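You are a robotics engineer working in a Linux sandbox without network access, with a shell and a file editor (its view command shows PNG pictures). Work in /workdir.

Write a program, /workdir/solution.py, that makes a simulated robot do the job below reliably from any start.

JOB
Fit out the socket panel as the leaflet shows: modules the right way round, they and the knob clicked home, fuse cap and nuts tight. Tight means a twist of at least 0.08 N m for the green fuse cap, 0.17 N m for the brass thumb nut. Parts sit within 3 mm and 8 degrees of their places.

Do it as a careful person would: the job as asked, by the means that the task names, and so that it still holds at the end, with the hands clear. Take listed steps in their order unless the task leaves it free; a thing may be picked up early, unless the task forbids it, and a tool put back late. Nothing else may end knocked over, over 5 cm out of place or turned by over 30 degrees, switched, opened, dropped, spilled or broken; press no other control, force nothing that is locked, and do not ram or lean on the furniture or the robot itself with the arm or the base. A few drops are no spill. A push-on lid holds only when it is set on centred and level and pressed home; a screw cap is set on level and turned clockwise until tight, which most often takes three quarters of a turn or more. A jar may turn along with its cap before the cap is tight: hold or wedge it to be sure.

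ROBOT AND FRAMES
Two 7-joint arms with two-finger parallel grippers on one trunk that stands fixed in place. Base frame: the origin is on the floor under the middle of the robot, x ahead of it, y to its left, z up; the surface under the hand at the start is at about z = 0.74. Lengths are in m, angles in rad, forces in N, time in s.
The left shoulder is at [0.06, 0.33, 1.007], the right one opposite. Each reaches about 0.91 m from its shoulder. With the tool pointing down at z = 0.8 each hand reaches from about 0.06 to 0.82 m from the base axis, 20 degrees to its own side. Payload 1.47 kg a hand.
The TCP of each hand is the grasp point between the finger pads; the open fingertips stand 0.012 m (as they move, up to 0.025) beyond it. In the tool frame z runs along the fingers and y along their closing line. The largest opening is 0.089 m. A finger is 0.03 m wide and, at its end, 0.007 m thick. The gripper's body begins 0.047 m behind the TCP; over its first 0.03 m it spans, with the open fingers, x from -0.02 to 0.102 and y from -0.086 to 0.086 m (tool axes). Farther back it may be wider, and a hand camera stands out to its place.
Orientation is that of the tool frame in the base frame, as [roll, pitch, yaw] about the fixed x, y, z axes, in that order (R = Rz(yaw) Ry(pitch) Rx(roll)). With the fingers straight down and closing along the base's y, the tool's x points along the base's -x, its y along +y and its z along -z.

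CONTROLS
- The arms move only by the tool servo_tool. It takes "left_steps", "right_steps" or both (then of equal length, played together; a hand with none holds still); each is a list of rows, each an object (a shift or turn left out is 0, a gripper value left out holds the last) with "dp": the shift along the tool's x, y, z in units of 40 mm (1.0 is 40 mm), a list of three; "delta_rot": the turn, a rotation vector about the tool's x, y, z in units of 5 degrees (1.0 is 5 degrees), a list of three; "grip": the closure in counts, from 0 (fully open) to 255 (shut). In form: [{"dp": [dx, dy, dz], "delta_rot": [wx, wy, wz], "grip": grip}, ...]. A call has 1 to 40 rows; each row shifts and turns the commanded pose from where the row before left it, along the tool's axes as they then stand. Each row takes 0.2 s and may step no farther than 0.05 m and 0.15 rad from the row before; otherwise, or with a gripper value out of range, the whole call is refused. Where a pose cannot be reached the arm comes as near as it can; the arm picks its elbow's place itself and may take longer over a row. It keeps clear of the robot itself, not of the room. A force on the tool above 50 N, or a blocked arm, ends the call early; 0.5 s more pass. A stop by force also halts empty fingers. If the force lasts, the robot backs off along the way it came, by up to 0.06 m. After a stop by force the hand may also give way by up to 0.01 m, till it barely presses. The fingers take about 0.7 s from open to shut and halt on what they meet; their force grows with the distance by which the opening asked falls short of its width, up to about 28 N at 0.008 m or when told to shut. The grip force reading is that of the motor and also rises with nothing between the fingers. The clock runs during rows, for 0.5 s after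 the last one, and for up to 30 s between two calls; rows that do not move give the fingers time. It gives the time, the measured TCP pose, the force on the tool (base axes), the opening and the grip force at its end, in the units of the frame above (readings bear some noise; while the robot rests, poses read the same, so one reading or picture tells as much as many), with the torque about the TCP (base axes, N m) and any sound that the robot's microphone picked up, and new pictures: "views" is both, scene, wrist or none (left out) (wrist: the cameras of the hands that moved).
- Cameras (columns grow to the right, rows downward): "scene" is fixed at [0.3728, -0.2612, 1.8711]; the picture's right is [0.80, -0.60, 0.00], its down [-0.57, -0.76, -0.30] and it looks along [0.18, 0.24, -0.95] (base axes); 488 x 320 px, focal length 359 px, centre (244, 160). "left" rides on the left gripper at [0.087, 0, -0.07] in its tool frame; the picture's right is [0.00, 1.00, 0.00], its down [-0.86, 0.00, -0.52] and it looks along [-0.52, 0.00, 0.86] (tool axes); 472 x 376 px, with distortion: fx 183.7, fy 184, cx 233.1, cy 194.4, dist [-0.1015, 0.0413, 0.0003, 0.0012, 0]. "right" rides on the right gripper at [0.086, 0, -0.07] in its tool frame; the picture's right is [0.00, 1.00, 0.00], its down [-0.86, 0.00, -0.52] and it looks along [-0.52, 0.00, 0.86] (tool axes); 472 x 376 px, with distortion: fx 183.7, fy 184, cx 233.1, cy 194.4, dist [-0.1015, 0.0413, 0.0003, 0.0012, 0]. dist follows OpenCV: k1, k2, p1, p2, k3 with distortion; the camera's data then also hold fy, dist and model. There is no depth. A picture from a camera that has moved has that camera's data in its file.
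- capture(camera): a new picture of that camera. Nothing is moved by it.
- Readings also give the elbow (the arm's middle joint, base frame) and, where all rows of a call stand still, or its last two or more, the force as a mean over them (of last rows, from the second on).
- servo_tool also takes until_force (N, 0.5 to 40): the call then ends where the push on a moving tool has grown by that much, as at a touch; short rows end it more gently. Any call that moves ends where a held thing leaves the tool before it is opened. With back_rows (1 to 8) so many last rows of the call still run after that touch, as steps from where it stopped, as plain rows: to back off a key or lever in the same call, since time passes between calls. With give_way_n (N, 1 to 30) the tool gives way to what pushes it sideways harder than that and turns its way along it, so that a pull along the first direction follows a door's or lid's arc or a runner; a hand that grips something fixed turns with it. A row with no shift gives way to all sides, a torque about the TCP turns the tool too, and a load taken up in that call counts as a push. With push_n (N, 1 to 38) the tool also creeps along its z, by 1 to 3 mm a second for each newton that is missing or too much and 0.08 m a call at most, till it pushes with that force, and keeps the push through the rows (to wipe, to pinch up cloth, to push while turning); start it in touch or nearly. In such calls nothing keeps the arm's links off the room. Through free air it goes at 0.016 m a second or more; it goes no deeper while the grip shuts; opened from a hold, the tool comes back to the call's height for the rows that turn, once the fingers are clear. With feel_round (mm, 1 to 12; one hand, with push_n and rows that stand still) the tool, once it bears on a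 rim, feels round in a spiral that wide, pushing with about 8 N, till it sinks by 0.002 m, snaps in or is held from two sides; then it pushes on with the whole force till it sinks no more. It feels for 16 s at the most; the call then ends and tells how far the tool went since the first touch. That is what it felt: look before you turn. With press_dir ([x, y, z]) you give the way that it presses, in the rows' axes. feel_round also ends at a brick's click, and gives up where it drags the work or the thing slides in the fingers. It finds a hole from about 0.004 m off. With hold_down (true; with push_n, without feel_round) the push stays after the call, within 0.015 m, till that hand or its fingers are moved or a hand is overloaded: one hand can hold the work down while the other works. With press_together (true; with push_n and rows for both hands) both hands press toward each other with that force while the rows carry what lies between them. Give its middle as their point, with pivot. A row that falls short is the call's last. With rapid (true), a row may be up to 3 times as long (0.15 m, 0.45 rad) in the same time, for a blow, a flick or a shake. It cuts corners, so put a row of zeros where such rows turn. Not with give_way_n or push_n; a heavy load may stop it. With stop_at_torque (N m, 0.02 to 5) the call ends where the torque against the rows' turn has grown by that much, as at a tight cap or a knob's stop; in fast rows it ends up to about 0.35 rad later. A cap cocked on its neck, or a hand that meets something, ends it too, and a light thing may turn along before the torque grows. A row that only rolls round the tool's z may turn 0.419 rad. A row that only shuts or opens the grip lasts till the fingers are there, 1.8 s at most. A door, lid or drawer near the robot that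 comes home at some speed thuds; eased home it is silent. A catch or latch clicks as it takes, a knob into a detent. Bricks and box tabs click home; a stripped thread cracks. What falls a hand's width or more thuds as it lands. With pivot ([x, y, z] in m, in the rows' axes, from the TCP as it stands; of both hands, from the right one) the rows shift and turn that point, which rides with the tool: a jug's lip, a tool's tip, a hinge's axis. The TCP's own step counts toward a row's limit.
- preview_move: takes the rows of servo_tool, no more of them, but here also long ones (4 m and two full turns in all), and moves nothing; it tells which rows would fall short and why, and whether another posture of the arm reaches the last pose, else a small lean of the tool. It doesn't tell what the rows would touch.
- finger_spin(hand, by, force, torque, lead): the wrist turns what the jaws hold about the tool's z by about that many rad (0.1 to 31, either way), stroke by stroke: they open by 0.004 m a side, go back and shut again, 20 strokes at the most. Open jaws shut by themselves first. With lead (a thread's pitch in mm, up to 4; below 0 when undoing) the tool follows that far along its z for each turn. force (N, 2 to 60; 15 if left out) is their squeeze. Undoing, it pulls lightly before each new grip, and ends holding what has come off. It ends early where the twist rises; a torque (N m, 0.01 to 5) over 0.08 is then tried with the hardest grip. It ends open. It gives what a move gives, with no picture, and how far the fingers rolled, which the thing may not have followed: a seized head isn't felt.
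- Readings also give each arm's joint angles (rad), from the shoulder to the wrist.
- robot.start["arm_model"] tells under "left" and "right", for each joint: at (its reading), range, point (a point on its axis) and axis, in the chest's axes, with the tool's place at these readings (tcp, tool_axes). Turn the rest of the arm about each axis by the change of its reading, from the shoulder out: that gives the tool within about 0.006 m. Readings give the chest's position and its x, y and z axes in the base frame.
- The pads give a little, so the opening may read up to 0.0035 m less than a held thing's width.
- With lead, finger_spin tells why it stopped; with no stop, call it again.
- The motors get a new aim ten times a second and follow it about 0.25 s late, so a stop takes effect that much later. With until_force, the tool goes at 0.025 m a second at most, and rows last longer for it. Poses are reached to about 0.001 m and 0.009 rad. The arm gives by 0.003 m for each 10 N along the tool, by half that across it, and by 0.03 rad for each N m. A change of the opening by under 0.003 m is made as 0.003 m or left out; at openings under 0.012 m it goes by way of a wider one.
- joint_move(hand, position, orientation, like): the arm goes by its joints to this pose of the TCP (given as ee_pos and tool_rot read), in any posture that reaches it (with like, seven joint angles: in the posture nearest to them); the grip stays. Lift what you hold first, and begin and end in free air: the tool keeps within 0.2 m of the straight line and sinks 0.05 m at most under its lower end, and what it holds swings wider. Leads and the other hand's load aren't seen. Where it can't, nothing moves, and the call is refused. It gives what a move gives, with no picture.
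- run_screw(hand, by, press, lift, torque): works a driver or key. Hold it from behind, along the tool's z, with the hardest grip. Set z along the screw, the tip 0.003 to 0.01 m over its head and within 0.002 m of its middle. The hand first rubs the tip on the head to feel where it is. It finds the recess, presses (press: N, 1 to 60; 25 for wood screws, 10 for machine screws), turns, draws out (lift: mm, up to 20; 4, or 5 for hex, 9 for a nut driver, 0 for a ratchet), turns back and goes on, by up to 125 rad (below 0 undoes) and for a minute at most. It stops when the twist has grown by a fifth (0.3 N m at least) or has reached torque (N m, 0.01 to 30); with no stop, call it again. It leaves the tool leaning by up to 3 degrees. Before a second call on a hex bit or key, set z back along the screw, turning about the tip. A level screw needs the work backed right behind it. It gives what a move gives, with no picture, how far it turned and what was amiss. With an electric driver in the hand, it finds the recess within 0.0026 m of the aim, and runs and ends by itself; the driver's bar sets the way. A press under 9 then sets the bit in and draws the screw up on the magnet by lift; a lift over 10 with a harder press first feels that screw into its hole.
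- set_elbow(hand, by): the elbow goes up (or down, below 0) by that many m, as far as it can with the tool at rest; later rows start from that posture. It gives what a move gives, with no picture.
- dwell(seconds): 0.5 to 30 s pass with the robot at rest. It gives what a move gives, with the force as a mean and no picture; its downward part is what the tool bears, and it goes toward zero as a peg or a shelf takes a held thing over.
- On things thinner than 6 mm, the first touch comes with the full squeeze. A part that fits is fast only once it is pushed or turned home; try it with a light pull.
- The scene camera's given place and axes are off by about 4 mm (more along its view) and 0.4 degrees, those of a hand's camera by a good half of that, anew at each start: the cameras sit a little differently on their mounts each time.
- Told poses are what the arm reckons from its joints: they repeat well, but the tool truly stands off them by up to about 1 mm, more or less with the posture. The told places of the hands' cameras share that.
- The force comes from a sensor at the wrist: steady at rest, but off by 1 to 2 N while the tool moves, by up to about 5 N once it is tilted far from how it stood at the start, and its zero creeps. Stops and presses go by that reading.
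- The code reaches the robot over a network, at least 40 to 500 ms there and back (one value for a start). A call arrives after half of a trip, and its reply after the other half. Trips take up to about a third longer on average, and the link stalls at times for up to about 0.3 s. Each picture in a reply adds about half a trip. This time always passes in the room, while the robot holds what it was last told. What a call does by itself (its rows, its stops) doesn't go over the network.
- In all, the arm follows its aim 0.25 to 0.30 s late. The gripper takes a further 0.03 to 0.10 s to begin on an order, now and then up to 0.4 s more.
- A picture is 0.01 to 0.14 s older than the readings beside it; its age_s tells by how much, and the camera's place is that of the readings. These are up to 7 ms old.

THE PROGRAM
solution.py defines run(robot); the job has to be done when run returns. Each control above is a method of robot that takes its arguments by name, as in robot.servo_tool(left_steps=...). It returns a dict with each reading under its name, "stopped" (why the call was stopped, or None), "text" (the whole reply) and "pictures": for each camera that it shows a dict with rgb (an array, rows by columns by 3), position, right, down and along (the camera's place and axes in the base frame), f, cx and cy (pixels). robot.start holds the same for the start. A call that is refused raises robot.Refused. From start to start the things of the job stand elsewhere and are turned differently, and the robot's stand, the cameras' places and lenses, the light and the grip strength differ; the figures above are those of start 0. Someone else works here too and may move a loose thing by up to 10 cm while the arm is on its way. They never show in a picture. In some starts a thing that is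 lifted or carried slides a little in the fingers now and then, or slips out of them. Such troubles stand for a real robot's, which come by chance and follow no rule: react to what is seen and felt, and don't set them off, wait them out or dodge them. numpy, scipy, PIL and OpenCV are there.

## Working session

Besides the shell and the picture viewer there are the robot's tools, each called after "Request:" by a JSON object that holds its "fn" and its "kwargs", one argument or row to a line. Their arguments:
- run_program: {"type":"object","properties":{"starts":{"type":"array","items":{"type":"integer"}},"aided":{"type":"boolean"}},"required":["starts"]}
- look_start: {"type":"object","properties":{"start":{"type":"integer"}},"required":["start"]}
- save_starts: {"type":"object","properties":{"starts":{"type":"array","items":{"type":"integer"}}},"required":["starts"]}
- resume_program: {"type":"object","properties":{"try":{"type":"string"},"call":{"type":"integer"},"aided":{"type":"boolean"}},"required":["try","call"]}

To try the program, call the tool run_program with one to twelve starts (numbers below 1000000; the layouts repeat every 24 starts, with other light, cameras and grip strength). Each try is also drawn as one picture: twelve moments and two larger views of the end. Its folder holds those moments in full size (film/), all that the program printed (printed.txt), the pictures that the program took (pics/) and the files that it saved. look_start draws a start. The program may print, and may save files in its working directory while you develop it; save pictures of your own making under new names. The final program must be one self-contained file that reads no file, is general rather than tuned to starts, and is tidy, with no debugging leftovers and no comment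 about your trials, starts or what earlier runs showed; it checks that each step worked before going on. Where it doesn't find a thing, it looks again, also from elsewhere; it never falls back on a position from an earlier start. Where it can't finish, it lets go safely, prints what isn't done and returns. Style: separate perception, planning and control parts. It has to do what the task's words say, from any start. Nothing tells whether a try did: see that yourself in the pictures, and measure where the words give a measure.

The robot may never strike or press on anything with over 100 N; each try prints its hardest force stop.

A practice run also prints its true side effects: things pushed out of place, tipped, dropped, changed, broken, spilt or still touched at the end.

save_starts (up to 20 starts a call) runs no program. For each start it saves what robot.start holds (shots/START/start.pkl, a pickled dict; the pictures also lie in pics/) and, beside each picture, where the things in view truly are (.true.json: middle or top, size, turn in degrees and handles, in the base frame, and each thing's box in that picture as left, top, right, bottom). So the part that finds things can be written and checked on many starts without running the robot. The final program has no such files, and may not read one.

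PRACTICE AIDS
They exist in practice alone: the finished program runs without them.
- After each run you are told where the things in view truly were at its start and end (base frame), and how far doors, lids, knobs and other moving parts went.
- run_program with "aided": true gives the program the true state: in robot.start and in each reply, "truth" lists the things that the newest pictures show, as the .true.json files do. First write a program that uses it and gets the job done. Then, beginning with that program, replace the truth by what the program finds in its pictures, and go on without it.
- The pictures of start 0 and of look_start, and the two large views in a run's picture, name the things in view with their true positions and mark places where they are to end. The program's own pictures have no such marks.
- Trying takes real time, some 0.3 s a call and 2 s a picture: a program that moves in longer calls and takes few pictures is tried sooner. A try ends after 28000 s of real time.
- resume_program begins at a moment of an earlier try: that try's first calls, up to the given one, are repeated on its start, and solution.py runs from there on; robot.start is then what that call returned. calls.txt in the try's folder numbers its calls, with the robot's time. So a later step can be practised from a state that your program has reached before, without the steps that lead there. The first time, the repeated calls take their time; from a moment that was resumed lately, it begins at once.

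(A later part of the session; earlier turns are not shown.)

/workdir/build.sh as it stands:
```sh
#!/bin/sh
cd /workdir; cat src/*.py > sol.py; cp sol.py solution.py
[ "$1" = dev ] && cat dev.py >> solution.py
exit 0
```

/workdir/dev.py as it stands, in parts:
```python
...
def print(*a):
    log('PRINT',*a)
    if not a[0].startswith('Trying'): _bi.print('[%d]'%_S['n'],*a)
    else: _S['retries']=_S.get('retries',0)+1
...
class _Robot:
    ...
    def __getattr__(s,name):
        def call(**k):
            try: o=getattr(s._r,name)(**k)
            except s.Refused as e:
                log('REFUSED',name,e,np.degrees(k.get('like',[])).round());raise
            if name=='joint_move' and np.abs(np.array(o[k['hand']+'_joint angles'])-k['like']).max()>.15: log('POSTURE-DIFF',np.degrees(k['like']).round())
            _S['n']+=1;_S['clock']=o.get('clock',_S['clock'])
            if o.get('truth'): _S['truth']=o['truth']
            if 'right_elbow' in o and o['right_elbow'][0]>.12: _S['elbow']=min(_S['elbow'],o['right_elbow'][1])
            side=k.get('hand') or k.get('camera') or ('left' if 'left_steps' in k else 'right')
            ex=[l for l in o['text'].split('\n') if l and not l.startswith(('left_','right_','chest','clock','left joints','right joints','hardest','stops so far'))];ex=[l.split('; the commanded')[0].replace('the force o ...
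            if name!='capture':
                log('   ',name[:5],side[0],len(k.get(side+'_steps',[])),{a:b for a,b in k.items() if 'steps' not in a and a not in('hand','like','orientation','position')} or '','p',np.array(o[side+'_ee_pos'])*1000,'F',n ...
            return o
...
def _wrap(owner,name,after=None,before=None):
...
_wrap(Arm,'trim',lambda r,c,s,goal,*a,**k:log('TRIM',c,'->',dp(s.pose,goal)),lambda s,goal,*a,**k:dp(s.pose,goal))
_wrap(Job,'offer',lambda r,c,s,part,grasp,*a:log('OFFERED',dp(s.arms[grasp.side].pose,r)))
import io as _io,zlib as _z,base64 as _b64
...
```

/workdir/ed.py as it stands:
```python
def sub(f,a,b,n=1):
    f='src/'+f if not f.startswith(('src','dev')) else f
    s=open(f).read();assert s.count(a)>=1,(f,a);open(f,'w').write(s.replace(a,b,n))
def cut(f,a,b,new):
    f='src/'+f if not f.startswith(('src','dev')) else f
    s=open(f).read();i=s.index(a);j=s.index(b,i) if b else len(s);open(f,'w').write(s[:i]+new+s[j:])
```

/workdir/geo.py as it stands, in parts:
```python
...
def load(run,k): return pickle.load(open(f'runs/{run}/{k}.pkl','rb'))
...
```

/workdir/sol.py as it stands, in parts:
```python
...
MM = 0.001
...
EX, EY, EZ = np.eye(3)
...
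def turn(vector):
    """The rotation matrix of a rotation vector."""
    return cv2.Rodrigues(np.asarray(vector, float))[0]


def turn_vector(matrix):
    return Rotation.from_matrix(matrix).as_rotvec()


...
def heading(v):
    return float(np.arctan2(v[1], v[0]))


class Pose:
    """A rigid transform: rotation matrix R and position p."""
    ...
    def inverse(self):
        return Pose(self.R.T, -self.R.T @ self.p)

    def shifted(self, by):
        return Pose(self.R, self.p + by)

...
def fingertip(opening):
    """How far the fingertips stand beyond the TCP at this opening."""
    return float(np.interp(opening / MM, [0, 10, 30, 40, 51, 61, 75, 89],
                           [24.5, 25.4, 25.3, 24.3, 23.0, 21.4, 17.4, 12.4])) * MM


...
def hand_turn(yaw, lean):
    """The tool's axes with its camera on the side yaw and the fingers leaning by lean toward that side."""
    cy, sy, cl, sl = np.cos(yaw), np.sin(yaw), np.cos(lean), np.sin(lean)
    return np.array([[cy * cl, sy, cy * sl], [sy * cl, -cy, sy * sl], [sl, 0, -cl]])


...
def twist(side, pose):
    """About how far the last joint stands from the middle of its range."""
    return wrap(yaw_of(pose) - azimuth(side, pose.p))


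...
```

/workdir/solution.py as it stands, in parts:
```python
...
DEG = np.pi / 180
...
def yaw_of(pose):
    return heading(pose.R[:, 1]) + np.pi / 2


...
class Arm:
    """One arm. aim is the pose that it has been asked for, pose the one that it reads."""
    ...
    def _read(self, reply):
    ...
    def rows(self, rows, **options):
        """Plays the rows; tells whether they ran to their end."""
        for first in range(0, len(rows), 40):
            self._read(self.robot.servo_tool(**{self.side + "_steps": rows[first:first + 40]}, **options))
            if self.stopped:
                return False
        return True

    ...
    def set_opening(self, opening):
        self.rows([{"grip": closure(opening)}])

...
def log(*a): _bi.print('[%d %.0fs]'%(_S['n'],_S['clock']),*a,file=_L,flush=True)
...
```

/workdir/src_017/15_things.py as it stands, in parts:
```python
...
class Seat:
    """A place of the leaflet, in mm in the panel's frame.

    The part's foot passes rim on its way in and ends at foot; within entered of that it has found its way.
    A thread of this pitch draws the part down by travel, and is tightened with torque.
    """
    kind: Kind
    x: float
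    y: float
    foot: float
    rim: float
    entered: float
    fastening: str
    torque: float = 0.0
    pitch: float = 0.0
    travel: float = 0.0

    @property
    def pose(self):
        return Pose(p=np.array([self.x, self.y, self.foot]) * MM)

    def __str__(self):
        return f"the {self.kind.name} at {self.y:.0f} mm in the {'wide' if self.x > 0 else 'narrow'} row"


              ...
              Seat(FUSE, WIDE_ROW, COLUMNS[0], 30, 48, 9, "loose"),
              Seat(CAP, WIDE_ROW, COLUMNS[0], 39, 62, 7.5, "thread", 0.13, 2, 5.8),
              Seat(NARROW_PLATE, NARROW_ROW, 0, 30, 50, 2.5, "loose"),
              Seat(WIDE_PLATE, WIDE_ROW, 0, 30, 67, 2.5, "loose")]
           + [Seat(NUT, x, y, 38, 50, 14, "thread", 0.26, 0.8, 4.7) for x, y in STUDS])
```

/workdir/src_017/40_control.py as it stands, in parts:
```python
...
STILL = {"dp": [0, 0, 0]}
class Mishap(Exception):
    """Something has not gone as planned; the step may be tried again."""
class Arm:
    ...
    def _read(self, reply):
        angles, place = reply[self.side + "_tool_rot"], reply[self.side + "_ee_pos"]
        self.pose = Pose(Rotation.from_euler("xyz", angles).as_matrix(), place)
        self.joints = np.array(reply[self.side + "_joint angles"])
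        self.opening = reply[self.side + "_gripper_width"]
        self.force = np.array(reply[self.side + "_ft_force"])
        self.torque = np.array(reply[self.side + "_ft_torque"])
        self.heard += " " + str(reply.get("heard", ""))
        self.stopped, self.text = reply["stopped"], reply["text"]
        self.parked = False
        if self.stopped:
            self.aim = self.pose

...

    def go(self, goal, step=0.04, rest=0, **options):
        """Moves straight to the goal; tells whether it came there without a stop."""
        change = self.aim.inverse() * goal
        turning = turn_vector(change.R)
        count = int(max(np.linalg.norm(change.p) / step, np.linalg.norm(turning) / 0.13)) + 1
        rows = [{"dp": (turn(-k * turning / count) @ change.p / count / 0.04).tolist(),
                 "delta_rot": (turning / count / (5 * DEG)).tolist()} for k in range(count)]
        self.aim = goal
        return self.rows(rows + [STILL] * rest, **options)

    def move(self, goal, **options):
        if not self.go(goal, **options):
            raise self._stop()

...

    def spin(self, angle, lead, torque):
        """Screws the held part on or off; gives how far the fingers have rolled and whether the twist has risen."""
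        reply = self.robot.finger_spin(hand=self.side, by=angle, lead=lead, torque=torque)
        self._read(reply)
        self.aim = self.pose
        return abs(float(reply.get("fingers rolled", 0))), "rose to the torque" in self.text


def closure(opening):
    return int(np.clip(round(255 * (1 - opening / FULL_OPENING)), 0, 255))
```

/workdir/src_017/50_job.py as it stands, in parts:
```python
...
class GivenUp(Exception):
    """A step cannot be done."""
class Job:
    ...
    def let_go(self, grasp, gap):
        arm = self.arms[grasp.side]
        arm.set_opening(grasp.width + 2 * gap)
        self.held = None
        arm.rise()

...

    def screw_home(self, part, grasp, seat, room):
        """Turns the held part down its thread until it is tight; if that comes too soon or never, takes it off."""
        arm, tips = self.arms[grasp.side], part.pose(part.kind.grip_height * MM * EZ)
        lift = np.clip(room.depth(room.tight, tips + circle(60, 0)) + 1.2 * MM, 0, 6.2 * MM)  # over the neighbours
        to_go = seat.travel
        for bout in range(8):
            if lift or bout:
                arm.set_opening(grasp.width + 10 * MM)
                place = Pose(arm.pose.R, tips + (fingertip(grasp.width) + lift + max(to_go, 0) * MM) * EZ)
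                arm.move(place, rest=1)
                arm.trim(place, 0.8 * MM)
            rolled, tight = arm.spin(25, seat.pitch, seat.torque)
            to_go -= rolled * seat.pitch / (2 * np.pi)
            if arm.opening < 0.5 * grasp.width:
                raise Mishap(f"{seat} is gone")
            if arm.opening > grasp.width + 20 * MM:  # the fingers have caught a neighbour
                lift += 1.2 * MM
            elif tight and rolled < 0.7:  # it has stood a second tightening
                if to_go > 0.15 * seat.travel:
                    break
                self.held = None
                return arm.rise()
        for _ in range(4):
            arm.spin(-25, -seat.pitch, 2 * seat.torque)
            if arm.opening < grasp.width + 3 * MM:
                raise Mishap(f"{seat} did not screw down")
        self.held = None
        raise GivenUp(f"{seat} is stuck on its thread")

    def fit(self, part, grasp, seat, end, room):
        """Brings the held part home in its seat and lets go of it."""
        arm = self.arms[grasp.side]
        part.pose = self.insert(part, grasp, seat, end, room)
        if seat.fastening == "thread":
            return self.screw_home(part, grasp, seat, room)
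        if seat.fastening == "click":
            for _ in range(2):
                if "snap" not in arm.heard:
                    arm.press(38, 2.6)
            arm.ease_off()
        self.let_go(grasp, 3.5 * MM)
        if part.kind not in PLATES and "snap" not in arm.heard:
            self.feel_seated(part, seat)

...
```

```bash
cd /workdir && cat runs/018_start5/printed.txt | cut -c1-1500 | tail -8; ls runs/018_start5 | grep -v pkl; sed -n '/^\[59[0-9]/p;/^\[60[0-4]/p' runs/018_start5/log.txt | cut -c1-300; tail -5 runs/018_start5/calls.txt | cut -c1-400
```

```text
[997] The panel is fitted out.
done 20 calls 997 views 22 clock 1519.5 real 1344 elbow y -0.3241 retries None
calls.txt
film
film.png
log.txt
pics
printed.txt
solution.py
state13_337.bin
state14_459.bin
state15_474.bin
state16_504.bin
state17_605.bin
state18_761.bin
state19_878.bin
[590 942s]     servo r 1  p [ 528.7 -169.9  806.4] F [ 0.2 -0.3  0.7] w24.8 q [ 23  18  -4 122   2  39 -72] 
[591 945s]     servo r 8 {'stop_at_torque': 0.26} p [ 528.7 -169.4  805.9] F [ 0.6 -0.3  0.3] w24.8 q [ 53  23 -35 122  20  41  95] 
[591 945s] STROKE True 3.14 sum 37.71 Tz 0.080 
[592 946s]     servo r 1  p [ 528.7 -169.4  805.9] F [ 0.3 -0.8  0.2] w31.6 q [ 53  23 -35 122  20  41  95] 
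[593 947s]     servo r 2  p [ 528.5 -169.5  814.6] F [ 0.  -0.4  0.4] w31.6 q [ 54  21 -36 122  19  43  96] 
[594 949s]     servo r 8  p [ 528.6 -169.7  815.4] F [-0.3 -0.3  1.1] w31.6 q [ 26  17  -7 122   3  41 -73] 
[595 950s]     servo r 2  p [ 528.9 -169.6  805.9] F [ 0.2 -0.6  0.4] w31.6 q [ 25  19  -7 122   3  39 -73] 
[595 950s] REGRIP d[ 0.1  0.1 -0.4] r[-0.11, -0.21, -0.05] T0 [100.  40.   0.]
[596 951s]     servo r 1  p [ 528.9 -169.6  806. ] F [ 1.2 -0.3  0.5] w24.8 q [ 25  19  -7 122   3  39 -73] 
[597 952s]     servo r 8 {'stop_at_torque': 0.26} p [ 528.8 -169.6  805.9] F [-0.2 -0.7  1. ] w24.4 q [ 27  19  -9 122   4  39 -54] ['stopped in row 3 (right hand): the torque grew by the amount asked']
[597 952s] STROKE False 0.35 sum 38.06 Tz -0.150 
[598 953s]     servo r 1  p [ 528.9 -169.6  805.9] F [ 0.4 -0.8  0.3] w31.6 q [ 27  19  -8 122   4  39 -54] 
[599 954s]     servo r 2  p [ 528.9 -169.5  815.2] F [ 0.3 -0.2  0.5] w31.6 q [ 27  17  -9 122   4  41 -54] 
[600 955s]     servo r 1  p [ 528.9 -169.5  815. ] F [ 0.3 -0.5  0.5] w31.6 q [ 24  17  -5 122   2  41 -73] 
[601 956s]     servo r 2  p [ 528.7 -169.5  806.3] F [ 0.1 -0.7  0.6] w31.6 q [ 24  18  -5 122   2  39 -73] 
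[601 956s] REGRIP d[-0.1  0.2 -0. ] r[-0.11, -0.09, 0.58] T0 [110.  20.   0.]
[602 957s]     servo r 1  p [ 528.9 -169.6  806.4] F [-0.1 -1.2  1.7] w24.8 q [ 24  18  -5 122   2  39 -73] 
[603 958s]     servo r 8 {'stop_at_torque': 0.26} p [ 528.9 -169.8  806.4] F [ 0.2 -1.2  1.1] w24.8 q [ 24  18  -5 122   2  39 -70] ['stopped in row 2 (right hand): the torque grew by the amount asked']
[603 958s] STROKE False 0.05 sum 38.11 Tz -0.130 
[604 959s]     servo r 1  p [ 528.6 -169.   806.3] F [ 0.3 -0.4  0.5] w32.0 q [ 24  18  -5 122   2  39 -71] 
993 1513.7 s servo_tool
994 1514.6 s servo_tool
995 1515.6 s servo_tool
996 1516.8 s servo_tool
997 1519.5 s joint_move
```

```bash
cd /workdir && python3 - <<'EOF'
import pickle,glob
f=sorted(glob.glob('runs/018_start5/v*.pkl'))[-1]
d=pickle.load(open(f,'rb'))
for t in d['truth']:
    if 'nut' in t['name'] or 'cap' in t['name'] or 'panel' in t['name']: print(t)
EOF
cat shots/5/pics/*scene*.true.json 2>/dev/null | head -c 1500
```

```text
{'name': 'green fuse cap', 'centre': [0.596, 0.163, 0.793], 'size': [0.025, 0.025, 0.028], 'yaw': 86.0, 'tilt': 0, 'foot_top_z': [0.779, 0.806]}
{'name': 'brass thumb nut', 'centre': [0.529, -0.17, 0.784], 'size': [0.025, 0.025, 0.013], 'yaw': 83.0, 'tilt': 0, 'foot_top_z': [0.778, 0.791]}
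{"time_s": 0.0, "things": [{"name": "narrow cover plate", "centre": [0.707, 0.022, 0.756], "size": [0.41, 0.046, 0.008], "yaw": -87.0, "tilt": 0, "foot_top_z": [0.752, 0.76], "box": [253, 94, 323, 184]}, {"name": "wide cover plate", "centre": [0.787, 0.026, 0.756], "size": [0.41, 0.056, 0.008], "yaw": -87.0, "tilt": 0, "foot_top_z": [0.752, 0.76], "box": [269, 84, 341, 174]}, {"name": "white socket module", "centre": [0.549, -0.291, 0.756], "size": [0.042, 0.042, 0.032], "yaw": -103.0, "tilt": 0, "foot_top_z": [0.74, 0.772], "box": [287, 221, 303, 237]}, {"name": "white socket module", "centre": [0.437, -0.413, 0.756], "size": [0.042, 0.042, 0.032], "yaw": -31.0, "tilt": 0, "foot_top_z": [0.74, 0.772], "box": [279, 270, 292, 284]}, {"name": "white socket module", "centre": [0.621, -0.252, 0.756], "size": [0.042, 0.042, 0.032], "yaw": -180.0, "tilt": 0, "foot_top_z": [0.74, 0.772], "box": [297, 202, 314, 218]}, {"name": "grey charger module", "centre": [0.694, -0.441, 0.756], "size": [0.042, 0.042, 0.032], "yaw": 176.0, "tilt": 0, "foot_top_z": [0.74, 0.772], "box": [342, 238, 361, 255]}, {"name": "blue timer module", "centre": [0.688, -0.239, 0.761], "size": [0.042, 0.042, 0.042], "yaw": -147.0, "tilt": 0, "foot_top_z": [0.74, 0.782], "box": [311, 190, 328, 206]}, {"name": "white switch module", "centre": [0.425, 0.228, 0.757], "size": [0.022, 0.032, 0.035], "yaw": -88.0, "tilt": 0, "foot_top_z": [0.74, 0.775], "box": [193, 122, 203, 133]}, {"name": "white switch module", "ce
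```

```bash
cd /workdir && sed -n '/^\[58[5-9]/p' runs/018_start5/log.txt | cut -c1-200; ./build.sh dev && cat >> solution.py <<'EOF'

def run(robot):
    arm = Arm(robot, 'right')
    def roll(angle, step=0.4, **options):
        count = int(abs(angle) / step) + 1
        return arm.rows([{"delta_rot": [0, 0, angle / count / (5 * DEG)]}] * count, **options)
    def truth():
        r = robot.capture(camera='right')
        return [(t['yaw'], t['centre'][2]) for t in r['truth'] if 'nut' in t['name']]
    def rest(n):
        out = []
        for _ in range(n):
            r = robot.dwell(seconds=0.5); out.append(r['right_ft_torque'][2])
        return out, r['right_grip_force']
    y0 = yaw_of(arm.pose)
    def show(tag, n=6): log(tag, '%.2f' % (34.57 + (y0 - yaw_of(arm.pose) + .5) % (2 * np.pi) - .5), '%.2f' % arm.torque[2], rest(n), truth(), arm.stopped)
    show('open', 2)
    arm.set_opening(0); roll(2.6); show('fast', 3)
    for k in range(16):
        roll(0.08); show('step')
    arm.set_opening(0.032); show('open', 2)
    for tq in (0.26, 0.26, 0.5):
        r = robot.finger_spin(hand='right', by=3, lead=0.8, torque=tq); arm._read(r)
        log([l for l in r['text'].split('\n') if 'rolled' in l or 'stop' in l or 'strokes' in l]); show('spun %.2f' % tq, 1)
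    arm.set_opening(0); show('shut', 3)
    for k in range(10):
        roll(-0.04); show('back')
    arm.set_opening(0.032)
EOF
sed -i 's/^_wrap(Arm,.look.,_save)//' solution.py
```

```text
[585 935s]     servo r 8 {'stop_at_torque': 0.26} p [ 529.  -169.5  805.8] F [ 2.   0.7 -2.2] w24.8 q [ 50  22 -32 122  17  41  96] 
[585 935s] STROKE True 3.14 sum 34.57 Tz -0.020 
[586 937s]     servo r 1  p [ 528.9 -169.5  806.7] F [ 0.1 -0.6  0.1] w32.0 q [ 50  22 -32 122  17  41  96] 
[587 938s]     servo r 2  p [ 528.2 -169.6  815.6] F [ 0.1 -0.5  0. ] w32.0 q [ 51  20 -33 122  16  42  97] 
[588 940s]     servo r 8  p [ 528.5 -169.9  815.1] F [-0.3 -0.4  0.2] w32.0 q [ 23  17  -4 122   2  41 -73] 
[589 941s]     servo r 2  p [ 528.6 -169.8  806.4] F [-0.3 -0.4  0.5] w32.0 q [ 23  18  -4 122   2  39 -72] 
[589 941s] REGRIP d[-0.2 -0.1 -0.2] r[-0.0, -0.09, -0.17] T0 [ 70. -50. -10.]
```

Request:
{"fn": "resume_program", "kwargs": {
  "try": "018_start5",
  "call": 589,
  "aided": true
}}

```text
start 5: the program crashed; ended at 930 s after 0 calls; force stops 0; side effects: none; picture: runs/019_start5/film.png
truly, at the start (base frame, m): narrow cover plate middle [0.707, 0.022, 0.756], turned -87.0 degrees; wide cover plate middle [0.787, 0.026, 0.756], turned -87.0 degrees; white socket module middle [0.549, -0.291, 0.756], turned -103.0 degrees; white socket module middle [0.437, -0.413, 0.756], turned -31.0 degrees; white socket module middle [0.621, -0.252, 0.756], turned -180.0 degrees; grey charger module middle [0.694, -0.441, 0.756], turned 176.0 degrees; blue timer module middle [0.688, -0.239, 0.761], turned -147.0 degrees; white switch module middle [0.425, 0.228, 0.757], turned -88.0 degrees; white switch module middle [0.518, 0.4, 0.751], turned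 -109.0 degrees; white switch module middle [0.575, 0.298, 0.757], turned -65.0 degrees; white switch module middle [0.491, 0.284, 0.751], turned -102.0 degrees; red switch module middle [0.696, 0.323, 0.757], turned -110.0 degrees; amber pilot light middle [0.878, 0.324, 0.749], turned -122.0 degrees; black timer knob middle [0.559, -0.376, 0.748], turned 83.0 degrees; green fuse cap middle [0.918, 0.372, 0.754], turned 175.0 degrees; brass thumb nut middle [0.675, -0.299, 0.746], turned 83.0 degrees
truly, at the end (base frame, m): narrow cover plate middle [0.529, 0.02, 0.774], turned -90.0 degrees; wide cover plate middle [0.596, 0.021, 0.774], turned -90.0 degrees; white socket module middle [0.596, 0.049, 0.77], turned -90.0 degrees; white socket module middle [0.596, -0.065, 0.77], turned -90.0 degrees; white socket module middle [0.596, -0.008, 0.77], turned -90.0 degrees; grey charger module middle [0.596, -0.122, 0.77], turned -90.0 degrees; blue timer module middle [0.596, 0.106, 0.775], turned -90.0 degrees; white switch module middle [0.529, -0.122, 0.771], turned -90.0 degrees; white switch module middle [0.529, 0.049, 0.771], turned -90.0 degrees; white switch module middle [0.529, -0.008, 0.771], turned -89.0 degrees; white switch module middle [0.529, -0.065, 0.771], turned -90.0 degrees; red switch module middle [0.529, 0.163, 0.771], turned -90.0 degrees; amber pilot light middle [0.529, 0.106, 0.771], turned -47.0 degrees; black timer knob middle [0.596, 0.106, 0.795], turned 127.0 degrees; green fuse cap middle [0.596, 0.163, 0.793], turned 88.0 degrees; brass thumb nut middle [0.529, -0.17, 0.785], turned -90.0 degrees
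Traceback (most recent call last):
  File "solution.py", line 1999, in run
    arm = Arm(robot, 'right')
  File "solution.py", line 1359, in __init__
    self.start_view = self._view(robot.start)
                      ~~~~~~~~~~^^^^^^^^^^^^^
  File "solution.py", line 1375, in _view
    view = View(reply["pictures"][self.side], self.mount, self.pose, self.opening)
                ~~~~~~~~~~~~~~~~~^^^^^^^^^^^
KeyError: 'right'
```

```bash
cd /workdir && sed -i "s/^    arm = Arm(robot, 'right')/    Arm._view = lambda s, r: None; Chain.__init__ = lambda *a: None; arm = Arm(robot, 'right')/" solution.py && tail -32 solution.py | head -5
```

```text
def run(robot):
    try: _run(_Robot(robot))
    except Exception: print(_tb.format_exc()[-900:])
    _bi.print('done',len(_S['job'].done),'calls',_S['n'],'views',_S['views'],'clock',_S['clock'],'real %.0f'%(_time.time()-_S['t0']),'elbow y',_S['elbow'],'retries',_S.get('retries'))
```

Request:
{"fn": "resume_program", "kwargs": {
  "try": "018_start5",
  "call": 589,
  "aided": true
}}

```text
start 5: the program ran to its end; ended at 1195 s after 236 calls; force stops 0; side effects: none; picture: runs/020_start5/film.png
truly, at the start (base frame, m): narrow cover plate middle [0.707, 0.022, 0.756], turned -87.0 degrees; wide cover plate middle [0.787, 0.026, 0.756], turned -87.0 degrees; white socket module middle [0.549, -0.291, 0.756], turned -103.0 degrees; white socket module middle [0.437, -0.413, 0.756], turned -31.0 degrees; white socket module middle [0.621, -0.252, 0.756], turned -180.0 degrees; grey charger module middle [0.694, -0.441, 0.756], turned 176.0 degrees; blue timer module middle [0.688, -0.239, 0.761], turned -147.0 degrees; white switch module middle [0.425, 0.228, 0.757], turned -88.0 degrees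; white switch module middle [0.518, 0.4, 0.751], turned -109.0 degrees; white switch module middle [0.575, 0.298, 0.757], turned -65.0 degrees; white switch module middle [0.491, 0.284, 0.751], turned -102.0 degrees; red switch module middle [0.696, 0.323, 0.757], turned -110.0 degrees; amber pilot light middle [0.878, 0.324, 0.749], turned -122.0 degrees; black timer knob middle [0.559, -0.376, 0.748], turned 83.0 degrees; green fuse cap middle [0.918, 0.372, 0.754], turned 175.0 degrees; brass thumb nut middle [0.675, -0.299, 0.746], turned 83.0 degrees
truly, at the end (base frame, m): narrow cover plate middle [0.529, 0.02, 0.774], turned -90.0 degrees; wide cover plate middle [0.596, 0.021, 0.774], turned -90.0 degrees; white socket module middle [0.596, 0.049, 0.77], turned -90.0 degrees; white socket module middle [0.596, -0.065, 0.77], turned -90.0 degrees; white socket module middle [0.596, -0.008, 0.77], turned -90.0 degrees; grey charger module middle [0.596, -0.122, 0.77], turned -90.0 degrees; blue timer module middle [0.596, 0.106, 0.775], turned -90.0 degrees; white switch module middle [0.529, -0.122, 0.771], turned -90.0 degrees; white switch module middle [0.529, 0.049, 0.771], turned -90.0 degrees; white switch module middle [0.529, -0.008, 0.771], turned -89.0 degrees; white switch module middle [0.529, -0.065, 0.771], turned -90.0 degrees; red switch module middle [0.529, 0.163, 0.771], turned -90.0 degrees; black timer knob middle [0.596, 0.106, 0.795], turned 127.0 degrees; green fuse cap middle [0.596, 0.163, 0.793], turned 88.0 degrees; brass thumb nut middle [0.529, -0.17, 0.784], turned 80.0 degrees; brass thumb nut middle [0.735, -0.314, 0.746], turned 111.0 degrees
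```

```bash
cd /workdir && cut -c1-220 runs/020_start5/log.txt
```

```text
[0 0s] open 34.57 -0.01 ([-0.01, -0.01], 0.1) [(-90.0, 0.785), (111.0, 0.746)] None
[0 0s] fast 37.17 0.02 ([0.01, 0.01, 0.01], 28.1) [(121.0, 0.785), (111.0, 0.746)] None
[0 0s] step 37.25 0.02 ([0.02, 0.02, 0.01, 0.01, 0.02, 0.02], 27.8) [(117.0, 0.785), (111.0, 0.746)] None
[0 0s] step 37.33 0.02 ([0.02, 0.01, 0.02, 0.01, 0.01, 0.01], 27.8) [(112.0, 0.785), (111.0, 0.746)] None
[0 0s] step 37.41 0.02 ([0.02, 0.01, 0.01, 0.01, 0.01, 0.01], 27.5) [(108.0, 0.785), (111.0, 0.746)] None
[0 0s] step 37.49 0.02 ([0.02, 0.02, 0.02, 0.01, 0.01, 0.01], 27.7) [(103.0, 0.785), (111.0, 0.746)] None
[0 0s] step 37.57 0.05 ([0.01, -0.03, -0.03, -0.04, -0.01, -0.02], 27.6) [(99.0, 0.785), (111.0, 0.746)] None
[0 0s] step 37.64 0.13 ([-0.02, 0.05, 0.04, -0.02, -0.06, -0.06], 27.9) [(95.0, 0.784), (111.0, 0.746)] None
[0 0s] step 37.72 0.14 ([0.11, 0.06, 0.03, -0.01, -0.07, -0.06], 27.9) [(91.0, 0.784), (111.0, 0.746)] None
[0 0s] step 37.80 0.12 ([-0.03, -0.05, -0.11, -0.04, 0.01, -0.06], 27.8) [(91.0, 0.784), (111.0, 0.746)] None
[0 0s] step 37.88 0.05 ([-0.06, -0.05, -0.02, -0.05, -0.02, -0.04], 27.8) [(91.0, 0.784), (111.0, 0.746)] None
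[0 0s] step 37.96 0.15 ([0.06, 0.03, 0.09, -0.06, 0.02, 0.04], 28.0) [(90.0, 0.784), (111.0, 0.746)] None
[0 0s] step 38.04 0.23 ([0.03, -0.03, 0.1, 0.17, 0.03, -0.06], 28.4) [(87.0, 0.784), (111.0, 0.746)] None
[0 0s] step 38.11 0.22 ([0.19, 0.03, 0.02, 0.03, 0.09, 0.12], 28.0) [(84.0, 0.784), (111.0, 0.746)] None
[0 0s] step 38.19 0.26 ([0.17, 0.09, 0.09, 0.19, 0.18, 0.13], 27.6) [(81.0, 0.784), (111.0, 0.746)] None
[0 0s] step 38.28 0.28 ([0.16, 0.18, 0.13, 0.0, -0.02, -0.01], 27.9) [(80.0, 0.784), (111.0, 0.746)] None
[0 0s] step 38.36 0.22 ([0.02, -0.01, 0.0, 0.1, 0.08, 0.13], 28.0) [(80.0, 0.784), (111.0, 0.746)] None
[0 0s] step 38.44 0.19 ([-0.01, 0.09, 0.04, 0.1, -0.12, 0.02], 27.8) [(80.0, 0.784), (111.0, 0.746)] None
[0 0s] open 38.45 -0.01 ([-0.01, -0.01], 0.0) [(80.0, 0.784), (111.0, 0.746)] None
[0 0s] ['fingers rolled: 0.017', 'strokes: 2', 'stopped: the twist at the wrist rose to the torque asked for']
[0 0s] spun 0.26 38.69 0.00 ([-0.01], 0.1) [(80.0, 0.784)] the twist at the wrist rose to the torque asked for
[0 0s] ['fingers rolled: 0.559', 'strokes: 3', 'stopped: the twist at the wrist rose to the torque asked for']
[0 0s] spun 0.26 37.15 -0.01 ([-0.01], 0.0) [(79.0, 0.784), (111.0, 0.746)] the twist at the wrist rose to the torque asked for
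[0 0s] ['fingers rolled: 3.002', 'strokes: 3']
[0 0s] spun 0.50 38.05 -0.01 ([-0.01], 0.1) [(78.0, 0.784), (111.0, 0.746)] None
[0 0s] shut 38.05 0.03 ([-0.11, -0.14, -0.06], 27.9) [(78.0, 0.784), (111.0, 0.746)] None
[0 0s] back 38.03 -0.25 ([-0.06, -0.14, -0.04, 0.01, -0.1, -0.07], 28.5) [(79.0, 0.784), (111.0, 0.746)] None
[0 0s] back 37.98 -0.28 ([-0.01, -0.13, -0.02, 0.04, 0.0, -0.06], 27.8) [(79.0, 0.784), (111.0, 0.746)] None
[0 0s] back 37.95 -0.22 ([-0.2, -0.04, 0.0, -0.02, -0.11, -0.06], 27.8) [(80.0, 0.784), (111.0, 0.746)] None
[0 0s] back 37.91 -0.18 ([-0.01, 0.05, -0.06, -0.11, -0.08, -0.07], 28.1) [(80.0, 0.784), (111.0, 0.746)] None
[0 0s] back 37.86 -0.22 ([0.01, 0.08, 0.05, 0.05, 0.03, -0.06], 28.1) [(80.0, 0.784), (111.0, 0.746)] None
[0 0s] back 37.83 -0.19 ([-0.06, 0.01, 0.06, 0.07, 0.13, -0.02], 28.1) [(80.0, 0.784), (111.0, 0.746)] None
[0 0s] back 37.79 -0.16 ([0.06, 0.12, 0.08, -0.01, -0.01, 0.06], 28.0) [(80.0, 0.784), (111.0, 0.746)] None
[0 0s] back 37.75 -0.14 ([0.02, 0.04, -0.03, -0.01, 0.16, 0.06], 28.2) [(80.0, 0.784), (111.0, 0.746)] None
[0 0s] back 37.70 0.05 ([-0.02, 0.11, 0.17, 0.18, 0.05, 0.2], 27.8) [(80.0, 0.784), (111.0, 0.746)] None
[0 0s] back 37.66 -0.08 ([-0.06, -0.02, 0.12, 0.16, 0.04, 0.0], 27.9) [(80.0, 0.784), (111.0, 0.746)] None
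```

```bash
cd /workdir
cat > e.py <<'EOF'
from ed import *
cut('40_control.py','    def go(self, goal','    def move(self', '''    def _straight(self, goal, step=0.04):
        """The rows that take the aim straight to the goal."""
        change, self.aim = self.aim.inverse() * goal, goal
        turning = turn_vector(change.R)
        count = int(max(np.linalg.norm(change.p) / step, np.linalg.norm(turning) / 0.13)) + 1
        return [{"dp": (turn(-k * turning / count) @ change.p / count / 0.04).tolist(),
                 "delta_rot": (turning / count / (5 * DEG)).tolist()} for k in range(count)]

    def _rolling(self, angle, step=0.4):
        """The rows that roll the aim about the tool's z."""
        self.aim, count = self.aim * Pose(turn(angle * EZ)), int(abs(angle) / step) + 1
        return [{"delta_rot": [0, 0, angle / count / (5 * DEG)]}] * count

    def go(self, goal, step=0.04, rest=0, **options):
        """Moves straight to the goal; tells whether it came there without a stop."""
        return self.rows(self._straight(goal, step) + [STILL] * rest, **options)

''')
cut('40_control.py','    def spin(self','def closure','''    def reach_round(self, goal, opening, lift):
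        """Opens the fingers and rolls them, lifted, to the goal; tells whether they came there."""
        back = twist(self.side, self.aim) - twist(self.side, goal)
        rows = [{"grip": closure(opening)}] + self._straight(goal.shifted(lift * EZ) * Pose(turn(-back * EZ)))
        return self.rows(rows + [STILL] + self._rolling(back) + self._straight(goal) + [STILL])

    def wring(self, angle, sink, step, torque):
        """Shuts the fingers and rolls them clockwise; gives how far, and whether the twist has risen to torque.

        Both are done in one call, so that the twist counts from its reading with the fingers open.
        """
        before = twist(self.side, self.pose)
        rows = [{"grip": closure(0)}] + self._straight(self.aim.shifted(-sink * EZ)) + self._rolling(angle, step)
        self.rows(rows, stop_at_torque=torque)
        return before - twist(self.side, self.pose), "torque" in (self.stopped or "")


''')
sub('40_control.py','''        self.force = np.array(reply[self.side + "_ft_force"])
        self.torque = np.array(reply[self.side + "_ft_torque"])
''','')
sub('40_control.py','self.stopped, self.text = reply["stopped"], reply["text"]','self.stopped = reply["stopped"]')
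cut('50_job.py','    def screw_home(self','    def fit(self','''    def stroke(self, part, grasp, seat, turned, angle, step, torque):
        """Turns a part on its thread by half a turn; gives how far it went and whether the twist has risen to torque.

        The stroke begins and ends with the fingers across the panel, where they have room to open.
        """
        arm, lead = self.arms[grasp.side], seat.pitch * MM / (2 * np.pi)
        height = part.kind.grip_height * MM + fingertip(grasp.width) + max(2 * np.pi * seat.turns - turned, 0) * lead
        start = Pose(hand_turn(heading(self.bench.panel.R[:, 0]) + angle / 2, 0), part.pose.p + height * EZ)
        if not arm.reach_round(start, grasp.width + 6.5 * MM, 9 * MM):
            return 0.0, False
        rolled, risen = arm.wring(angle, angle * lead, step, torque)
        if arm.opening < 0.5 * grasp.width:
            raise Mishap(f"{seat} is gone")
        return rolled, risen

    def screw_home(self, part, grasp, seat):
        """Turns the held part down until it twice stands its torque; if that comes too soon or never, takes it off."""
        arm, full = self.arms[grasp.side], 2 * np.pi * seat.turns
        turned, stood = 0.0, 0
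        for _ in range(2 * seat.turns + 8):
            step = 0.4 if turned < full - 4 else 0.12
            margin = 1.5 if turned < full + 4 else 1.2  # weak fingers slip before they reach the first
            rolled, risen = self.stroke(part, grasp, seat, turned, np.pi, step, margin * seat.torque)
            turned, stood = turned + rolled, stood + 1 if risen else 0
            if stood == 2:
                break
        if stood == 2 and turned > 0.85 * full:
            return self.let_go(grasp, 3 * MM)
        for left in np.arange(min(turned, full), -2 * np.pi, -np.pi):
            self.stroke(part, grasp, seat, left, -np.pi, 0.4, 1.0)
        if arm.go(arm.aim.shifted(0.012 * EZ), step=3 * MM, until_force=6):
            raise Mishap(f"{seat} did not screw down")
        self.let_go(grasp, 3 * MM)
        raise GivenUp(f"{seat} is stuck on its thread")

''')
sub('50_job.py','return self.screw_home(part, grasp, seat, room)','return self.screw_home(part, grasp, seat)')
sub('15_things.py','A thread of this pitch draws the part down by travel, and is tightened with torque.','A thread has so many turns of this pitch, and is tight at this torque.')
sub('15_things.py','    travel: float = 0.0','    turns: int = 0')
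sub('15_things.py','"thread", 0.13, 2, 5.8)','"thread", 0.08, 2, 3)')
sub('15_things.py','"thread", 0.26, 0.8, 4.7)','"thread", 0.17, 0.8, 6)')
sub('dev.py',"_wrap(Job,'offer'","_wrap(Job,'stroke',lambda r,c,s,part,grasp,seat,turned,*a:log('STROKE %.2f +%.2f'%(turned,r[0]),r[1]))\n_wrap(Job,'offer'")
sub('dev.py',"'F',np.array(o[side+'_ft_force']),","'F',np.array(o[side+'_ft_force']),*(['Tz',o[side+'_ft_torque'][2],'G',o[side+'_grip_force']] if 'stop_at_torque' in k else []),")
EOF
python3 e.py && grep -n "\.force\|\.torque\|\.text" src/*.py; cat t3.py sv.py tagain.py; cat build.sh
```

```text
src/50_job.py:287:            rolled, risen = self.stroke(part, grasp, seat, turned, np.pi, step, margin * seat.torque)
from dbg import *
import sys
KINDS={k.name:k for k in list(PARTS)+[FUSE]}
# t3.py run:view:x,y,z(mm)[:r] ... crops around a point with believed parts drawn
ims=[]
for a in sys.argv[1:]:
    run,k,p,*r=a.split(':');x=load(run,'v%03d'%int(k));v=mkview(x,x['mount']);p=np.array(list(map(float,p.split(','))))*MM;r=int(r[0]) if r else 50
    items=[(KINDS[n].shape,Pose(R,q)) for n,R,q in x['loose'] if np.linalg.norm(q-p)<.04] if r%2==0 else []
    ims.append(label(cv2.resize(draw(v,items,s=200/r,box=around(v,p,r),gain=170/np.percentile(v.image,85)),(400,400)),run[4:]+' '+k))
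    print(a,[(t['name'][:14],t['centre'],t['yaw'],t['tilt']) for t in x['truth'] if np.linalg.norm(t['centre']-p)<.03])
tile(ims,min(3,len(ims)))
# sv.py RUN id[:u,v,r] ... : tiles saved views
from dbg import *
import sys
ims=[]
for a in sys.argv[2:]:
    k,*b=a.split(':');x=load(sys.argv[1],'v%03d'%int(k));v=mkview(x,x['mount'])
    u,w,r=map(int,b[0].split(',')) if b else (236,188,150)
    ims.append(label(cv2.resize(draw(v,[],s=450/(2*r),box=(u-r,w-r,u+r,w+r),gain=170/np.percentile(v.image,85)),(450,450)),k))
tile(ims,min(3,len(ims)))
from dbg import *
import sys,re,glob,collections
KINDS={k.name:k for k in list(PARTS)+[FUSE]}
NM={'socket':'socket','charger':'charger','timer':'timer module','white switch':'white switch','red switch':'red','pilot light':'pilot','timer knob':'knob','fuse stand':'cartridge','fuse':'cartridge','fuse cap':'cap','thumb nut':'nut','narrow plate':'narrow','wide plate':'wide'}
def cases(run,tag='AGAIN'):
    L=open(f'runs/{run}/log.txt').read().split('\n')
    for i,l in enumerate(L[:-3]):
        m=re.search(r' view (\d+)',l)
        if m and tag in L[i+1] and 'ORIENT' not in L[i+2]: yield int(m.group(1))
if __name__=='__main__':
  E=collections.defaultdict(list)
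  for run in sys.argv[1:]:
    for k in cases(run):
        x=load(run,'v%03d'%k);v=mkview(x,x['mount'])
        n,R,p=min(x['loose'],key=lambda a:np.linalg.norm(a[2][:2]-x['p'][:2]));kind=KINDS[n];part=Part(kind,Pose(R,p),sure=True)
        T=[t for t in x['truth'] if NM[n] in t['name'] and np.linalg.norm(np.array(t['centre'][:2])-part.centre[:2])<.008]
        if not T or kind in PLATES: continue
        ok=find_again(part,v);e=(part.pose(kind.shape.centre)-T[0]['centre'])*1000;e=x['R'].T@(e*(1,1,0))
        E[n+('' if part.upright else ' L')].append(e[:2])
        if not ok or np.linalg.norm(e)>2.5: print(run,k,n,ok,e.round(1),part.upright)
  for n,e in E.items(): print(n,len(e),'mean',np.mean(e,0).round(1),'sd',np.std(e,0).round(1))
#!/bin/sh
cd /workdir; cat src/*.py > sol.py; cp sol.py solution.py
[ "$1" = dev ] && cat dev.py >> solution.py
exit 0
```

```bash
cd /workdir && cat dbg.py; grep -h "AGAIN False" -B1 -A1 runs/017_start*/log.txt | grep -v "^--" | cut -c1-170 | head -90
```

```text
from sol import *
import pickle
def load(run,k): return pickle.load(open(f'runs/{run}/{k}.pkl','rb'))
def mkview(x,mount=None):
    return View(x['pic'],mount,Pose(x['R'],x['p']) if 'p' in x else None,x.get('w'))
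def draw(view,items,s=3,box=None,gain=1.4,flip=False):
    im=cv2.convertScaleAbs(cv2.resize(view.image[...,::-1],None,fx=s,fy=s,interpolation=cv2.INTER_CUBIC),alpha=gain)
    for it in items:
        if len(it)==2: px=edges_in_view(it[0],it[1],view)[1]
        else: px=view.project(it[1](it[0].points))
        for u,v in (px+.5)*s: cv2.circle(im,(int(u),int(v)),1 if s>2.5 else 0,(0,0,255),-1)
    if box is not None:
        im=cv2.copyMakeBorder(im,600,600,600,600,0);b=(np.array(box)*s).astype(int)+600;w=int((box[2]-box[0])*s+.01);h=int((box[3]-box[1])*s+.01);im=im[b[1]:b[1]+h,b[0]:b[0]+w]
    return np.ascontiguousarray(im[::-1,::-1] if flip else im)
def around(view,p,r): 
    u,v=np.round(view.project(p)).astype(int);return (u-r,v-r,u+r,v+r)
def tile(ims,cols,out='v/a.png'):
    ims=list(ims)
    while len(ims)%cols: ims.append(ims[0]*0)
    cv2.imwrite(out,np.vstack([np.hstack(ims[j:j+cols]) for j in range(0,len(ims),cols)]))
def label(im,t): cv2.putText(im,t,(3,14),0,.5,(0,0,0),3);cv2.putText(im,t,(3,14),0,.5,(0,255,255),1);return im

def startviews(i):
    s=pickle.load(open(f'shots/{i}/start.pkl','rb'));V=[View(s['pictures']['scene'])]
    for k in ('left','right'): V.append(View(s['pictures'][k],None,Pose(Rotation.from_euler('xyz',s[k+'_tool_rot']).as_matrix(),s[k+'_ee_pos']),s[k+'_gripper_width']))
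    return V
np.set_printoptions(precision=4,suppress=True,linewidth=200)
[374 720s]   view 55 left
[374 720s] AGAIN False 0.42/0.51 d[0. 0. 0.] r[0.0, 0.0, 0.0] TRUE-err [0.2 1.1 0.5] yaw -75.0 tilt 0 foot 0.74
[375 724s]     joint l 0  p [ 329.9  329.8 1000.4] F [ 0.3 -0.7  0.4] w46.8 q [  0 -42   0 147   0  75   0] 
[213 442s]   view 40 right
[213 442s] AGAIN False 0.10/0.37 d[0. 0. 0.] r[0.0, 0.0, 0.0] 
[214 445s]     servo r 1  p [342.6   0.3 829.7] F [-0.4 -0.6 -0.3] w88.4 q [  40    6    9  135   -1   39 -115] 
[457 998s]   view 70 left
[457 998s] AGAIN False 0.35/0.46 d[0. 0. 0.] r[0.0, 0.0, 0.0] TRUE-err [ 2.4 -6.8  3. ] yaw -90.0 tilt 12 foot 0.74
[458 1000s]     servo l 1  p [663.3  25.2 823.3] F [ 0.2 -0.1  0.8] w88.8 q [  25   50    2   66   -2   64 -152] 
[50 111s]   view 14 right
[50 111s] AGAIN False 0.13/0.12 d[0. 0. 0.] r[0.0, 0.0, 0.0] 
[51 113s]     servo r 1  p [ 490.4 -257.6  828.6] F [0.2 0.  0.1] w88.9 q [   8    6    2  135    0   39 -105] 
[141 253s]   view 25 left
[141 253s] AGAIN False 0.40/0.45 d[0. 0. 0.] r[0.0, 0.0, 0.0] TRUE-err [-0.7 -0.3 -0. ] yaw -96.0 tilt 90 foot 0.74
[142 254s]     servo l 1  p [399.8 345.1 814.8] F [ 0.1  0.1 -0.1] w88.3 q [ 10  -7  -5 154 -31  38 -64] 
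[152 271s]   view 29 left
[152 271s] AGAIN False 0.37/0.46 d[0. 0. 0.] r[0.0, 0.0, 0.0] TRUE-err [-0.6 -0.2  0. ] yaw -96.0 tilt 90 foot 0.74
[153 272s]     servo l 1  p [399.9 344.9 814.6] F [ 0.2  0.2 -0.3] w88.8 q [  4  -7   1 154 -30  37 -64] 
[33 77s]   view 12 right
[33 77s] AGAIN False 0.11/0.18 d[0. 0. 0.] r[0.0, 0.0, 0.0] 
[34 79s]     servo r 1  p [ 434.7 -339.5  827.9] F [-0.1 -0.2 -0.1] w88.8 q [  2  -4  -3 147   0  37 -88] 
[74 142s]   view 17 right
[74 142s] AGAIN False 0.11/0.23 d[0. 0. 0.] r[0.0, 0.0, 0.0] 
[75 144s]     servo r 1  p [ 581.3 -298.2  828.3] F [-0.3 -0.3  0.3] w88.9 q [  7  20  -4 115   2  45 117] 
[215 447s]   view 37 left
[215 447s] AGAIN False 0.15/0.04 d[0. 0. 0.] r[0.0, 0.0, 0.0] 
[216 450s]     servo l 1  p [523.3 374.2 829.4] F [-0.1 -0.3 -0.7] w88.5 q [ -3  11  -2 128   1  41   5] 
[159 320s]   view 28 left
[159 320s] AGAIN False 0.37/0.33 d[0. 0. 0.] r[0.0, 0.0, 0.0] TRUE-err [-0.4 -0.2  0. ] yaw 162.0 tilt 90 foot 0.74
[160 322s]     servo l 1  p [614.3 203.8 812. ] F [-0.5 -0.6 -0.5] w88.8 q [ 12  29   1 104   0  47 -87] 
[165 330s]   view 30 left
[165 330s] AGAIN False 0.16/0.17 d[0. 0. 0.] r[0.0, 0.0, 0.0] TRUE-err [ 1.  -3.3 -0. ] yaw 162.0 tilt 90 foot 0.74
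[166 334s]     joint l 0  p [574.6 265.1 884.2] F [-0.2 -1.  -0.7] w88.8 q [  -6    9    1  129   69   43 -118] 
[170 340s]   view 32 left
[170 340s] AGAIN False 0.18/0.16 d[0. 0. 0.] r[0.0, 0.0, 0.0] TRUE-err [ 1.  -3.2 -0. ] yaw 162.0 tilt 90 foot 0.74
[171 344s]     joint l 0  p [573.6 264.4 883.3] F [-0.6 -1.1 -0.3] w88.8 q [  -5    9    1  129   69   43 -119] 
[175 351s]   view 34 left
[175 351s] AGAIN False 0.16/0.17 d[0. 0. 0.] r[0.0, 0.0, 0.0] TRUE-err [ 1.  -3.3 -0. ] yaw 162.0 tilt 90 foot 0.74
[176 355s]     joint l 0  p [574.2 264.7 883.6] F [-0.4 -0.9 -0.5] w88.8 q [  -7    9    2  129   69   43 -118] 
[180 362s]   view 36 left
[180 362s] AGAIN False 0.16/0.18 d[0. 0. 0.] r[0.0, 0.0, 0.0] TRUE-err [ 0.9 -3.2 -0. ] yaw 162.0 tilt 90 foot 0.74
[181 366s]     joint l 0  p [574.4 263.4 884. ] F [-0.3 -0.8  0. ] w88.8 q [  -6    9    2  129   69   43 -118] 
[185 373s]   view 38 left
[185 373s] AGAIN False 0.17/0.17 d[0. 0. 0.] r[0.0, 0.0, 0.0] TRUE-err [ 1.  -3.1 -0. ] yaw 162.0 tilt 90 foot 0.74
[186 377s]     joint l 0  p [574.6 263.9 883.1] F [-0.2 -1.1 -0.2] w88.8 q [  -6    9    2  129   69   43 -118] 
[190 384s]   view 40 left
[190 384s] AGAIN False 0.18/0.15 d[0. 0. 0.] r[0.0, 0.0, 0.0] TRUE-err [ 0.9 -3.4 -0. ] yaw 162.0 tilt 90 foot 0.74
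[191 388s]     joint l 0  p [574.3 264.1 883.3] F [-0.7 -0.3 -0.7] w88.8 q [  -7    9    2  129   69   43 -118] 
[195 395s]   view 42 left
[195 395s] AGAIN False 0.19/0.16 d[0. 0. 0.] r[0.0, 0.0, 0.0] TRUE-err [ 1.  -3.3 -0. ] yaw 162.0 tilt 90 foot 0.74
[196 399s]     joint l 0  p [574.7 264.4 883.4] F [-0.4 -1.  -0.2] w88.8 q [  -6    9    1  129   69   43 -119] 
[200 406s]   view 44 left
[200 406s] AGAIN False 0.17/0.16 d[0. 0. 0.] r[0.0, 0.0, 0.0] TRUE-err [ 1.  -3.1 -0. ] yaw 162.0 tilt 90 foot 0.74
[201 410s]     joint l 0  p [575.  264.  883.6] F [-0.5 -0.9 -0.2] w88.8 q [  -6    9    2  129   69   43 -118] 
[205 416s]   view 46 left
[205 416s] AGAIN False 0.17/0.16 d[0. 0. 0.] r[0.0, 0.0, 0.0] TRUE-err [ 0.9 -3.1 -0. ] yaw 162.0 tilt 90 foot 0.74
[206 420s]     joint l 0  p [574.8 264.  883.3] F [-0.4 -1.1 -0.1] w88.8 q [  -7    9    2  129   69   43 -118] 
[210 427s]   view 48 left
[210 427s] AGAIN False 0.17/0.17 d[0. 0. 0.] r[0.0, 0.0, 0.0] TRUE-err [ 1.6 -2.2  0. ] yaw 162.0 tilt 90 foot 0.74
[211 432s]     joint l 0  p [575.8 264.8 883.3] F [-0.1 -0.6 -0.5] w88.8 q [  -6    9    2  129   69   43 -118] 
[215 438s]   view 50 left
[215 438s] AGAIN False 0.18/0.16 d[0. 0. 0.] r[0.0, 0.0, 0.0] TRUE-err [ 1.1 -2.8  0. ] yaw 162.0 tilt 90 foot 0.74
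[216 443s]     joint l 0  p [575.2 264.7 883.4] F [ 0.1 -0.5 -0.2] w88.8 q [  -6    9    1  129   69   43 -118] 
[220 450s]   view 52 left
[220 450s] AGAIN False 0.18/0.17 d[0. 0. 0.] r[0.0, 0.0, 0.0] TRUE-err [ 1.1 -3.  -0. ] yaw 162.0 tilt 90 foot 0.74
[221 454s]     joint l 0  p [574.2 264.9 883.6] F [-0.6  0.  -0.5] w88.8 q [  -5    9    1  129   69   43 -119] 
[225 461s]   view 54 left
[225 461s] AGAIN False 0.16/0.17 d[0. 0. 0.] r[0.0, 0.0, 0.0] TRUE-err [ 1.1 -3.2  0. ] yaw 162.0 tilt 90 foot 0.74
[226 465s]     joint l 0  p [574.6 264.3 883.9] F [ 0.2  0.  -0.6] w88.8 q [  -6    9    1  129   69   43 -119] 
[230 472s]   view 56 left
[230 472s] AGAIN False 0.18/0.16 d[0. 0. 0.] r[0.0, 0.0, 0.0] TRUE-err [ 1.1 -3.2 -0. ] yaw 162.0 tilt 90 foot 0.74
[231 476s]     joint l 0  p [574.9 264.1 883.4] F [-0.4 -0.2 -0.7] w88.8 q [  -6    9    1  129   69   43 -118] 
[235 484s]   view 58 left
[235 484s] AGAIN False 0.16/0.16 d[0. 0. 0.] r[0.0, 0.0, 0.0] TRUE-err [ 1.  -3.3 -0. ] yaw 162.0 tilt 90 foot 0.74
[236 488s]     joint l 0  p [574.6 264.4 883.8] F [-0.5 -0.2 -0.6] w88.8 q [  -6    9    2  129   69   43 -118] 
[240 495s]   view 60 left
[240 495s] AGAIN False 0.15/0.18 d[0. 0. 0.] r[0.0, 0.0, 0.0] TRUE-err [ 1.  -3.4 -0. ] yaw 162.0 tilt 90 foot 0.74
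[241 499s]     joint l 0  p [575.1 264.4 882.9] F [-0.1  0.2 -0.4] w88.8 q [  -6    9    2  129   69   43 -118] 
[245 506s]   view 62 left
[245 506s] AGAIN False 0.15/0.16 d[0. 0. 0.] r[0.0, 0.0, 0.0] TRUE-err [ 0.9 -3.2 -0. ] yaw 162.0 tilt 90 foot 0.74
[246 510s]     joint l 0  p [574.7 264.4 883.9] F [-0.5  0.  -0.1] w88.8 q [  -6    9    1  129   69   43 -119] 
[250 517s]   view 64 left
[250 517s] AGAIN False 0.17/0.17 d[0. 0. 0.] r[0.0, 0.0, 0.0] TRUE-err [ 1.1 -3.4 -0. ] yaw 162.0 tilt 90 foot 0.74
[251 521s]     joint l 0  p [574.9 264.3 883.2] F [-0.9 -0.5 -1.1] w88.8 q [  -6    9    2  129   69   43 -119] 
[255 528s]   view 66 left
[255 528s] AGAIN False 0.15/0.17 d[0. 0. 0.] r[0.0, 0.0, 0.0] TRUE-err [ 1.1 -3.3 -0. ] yaw 162.0 tilt 90 foot 0.74
[256 532s]     joint l 0  p [575.3 264.4 883.5] F [-0.6 -0.2 -0.5] w88.8 q [  -6    9    2  129   69   43 -118] 
[260 540s]   view 68 left
[260 540s] AGAIN False 0.17/0.17 d[0. 0. 0.] r[0.0, 0.0, 0.0] TRUE-err [ 0.9 -3.1 -0. ] yaw 162.0 tilt 90 foot 0.74
[261 544s]     joint l 0  p [574.6 264.4 883.3] F [-0.4 -0.5 -0.7] w88.8 q [  -6    9    2  129   69   43 -118] 
```

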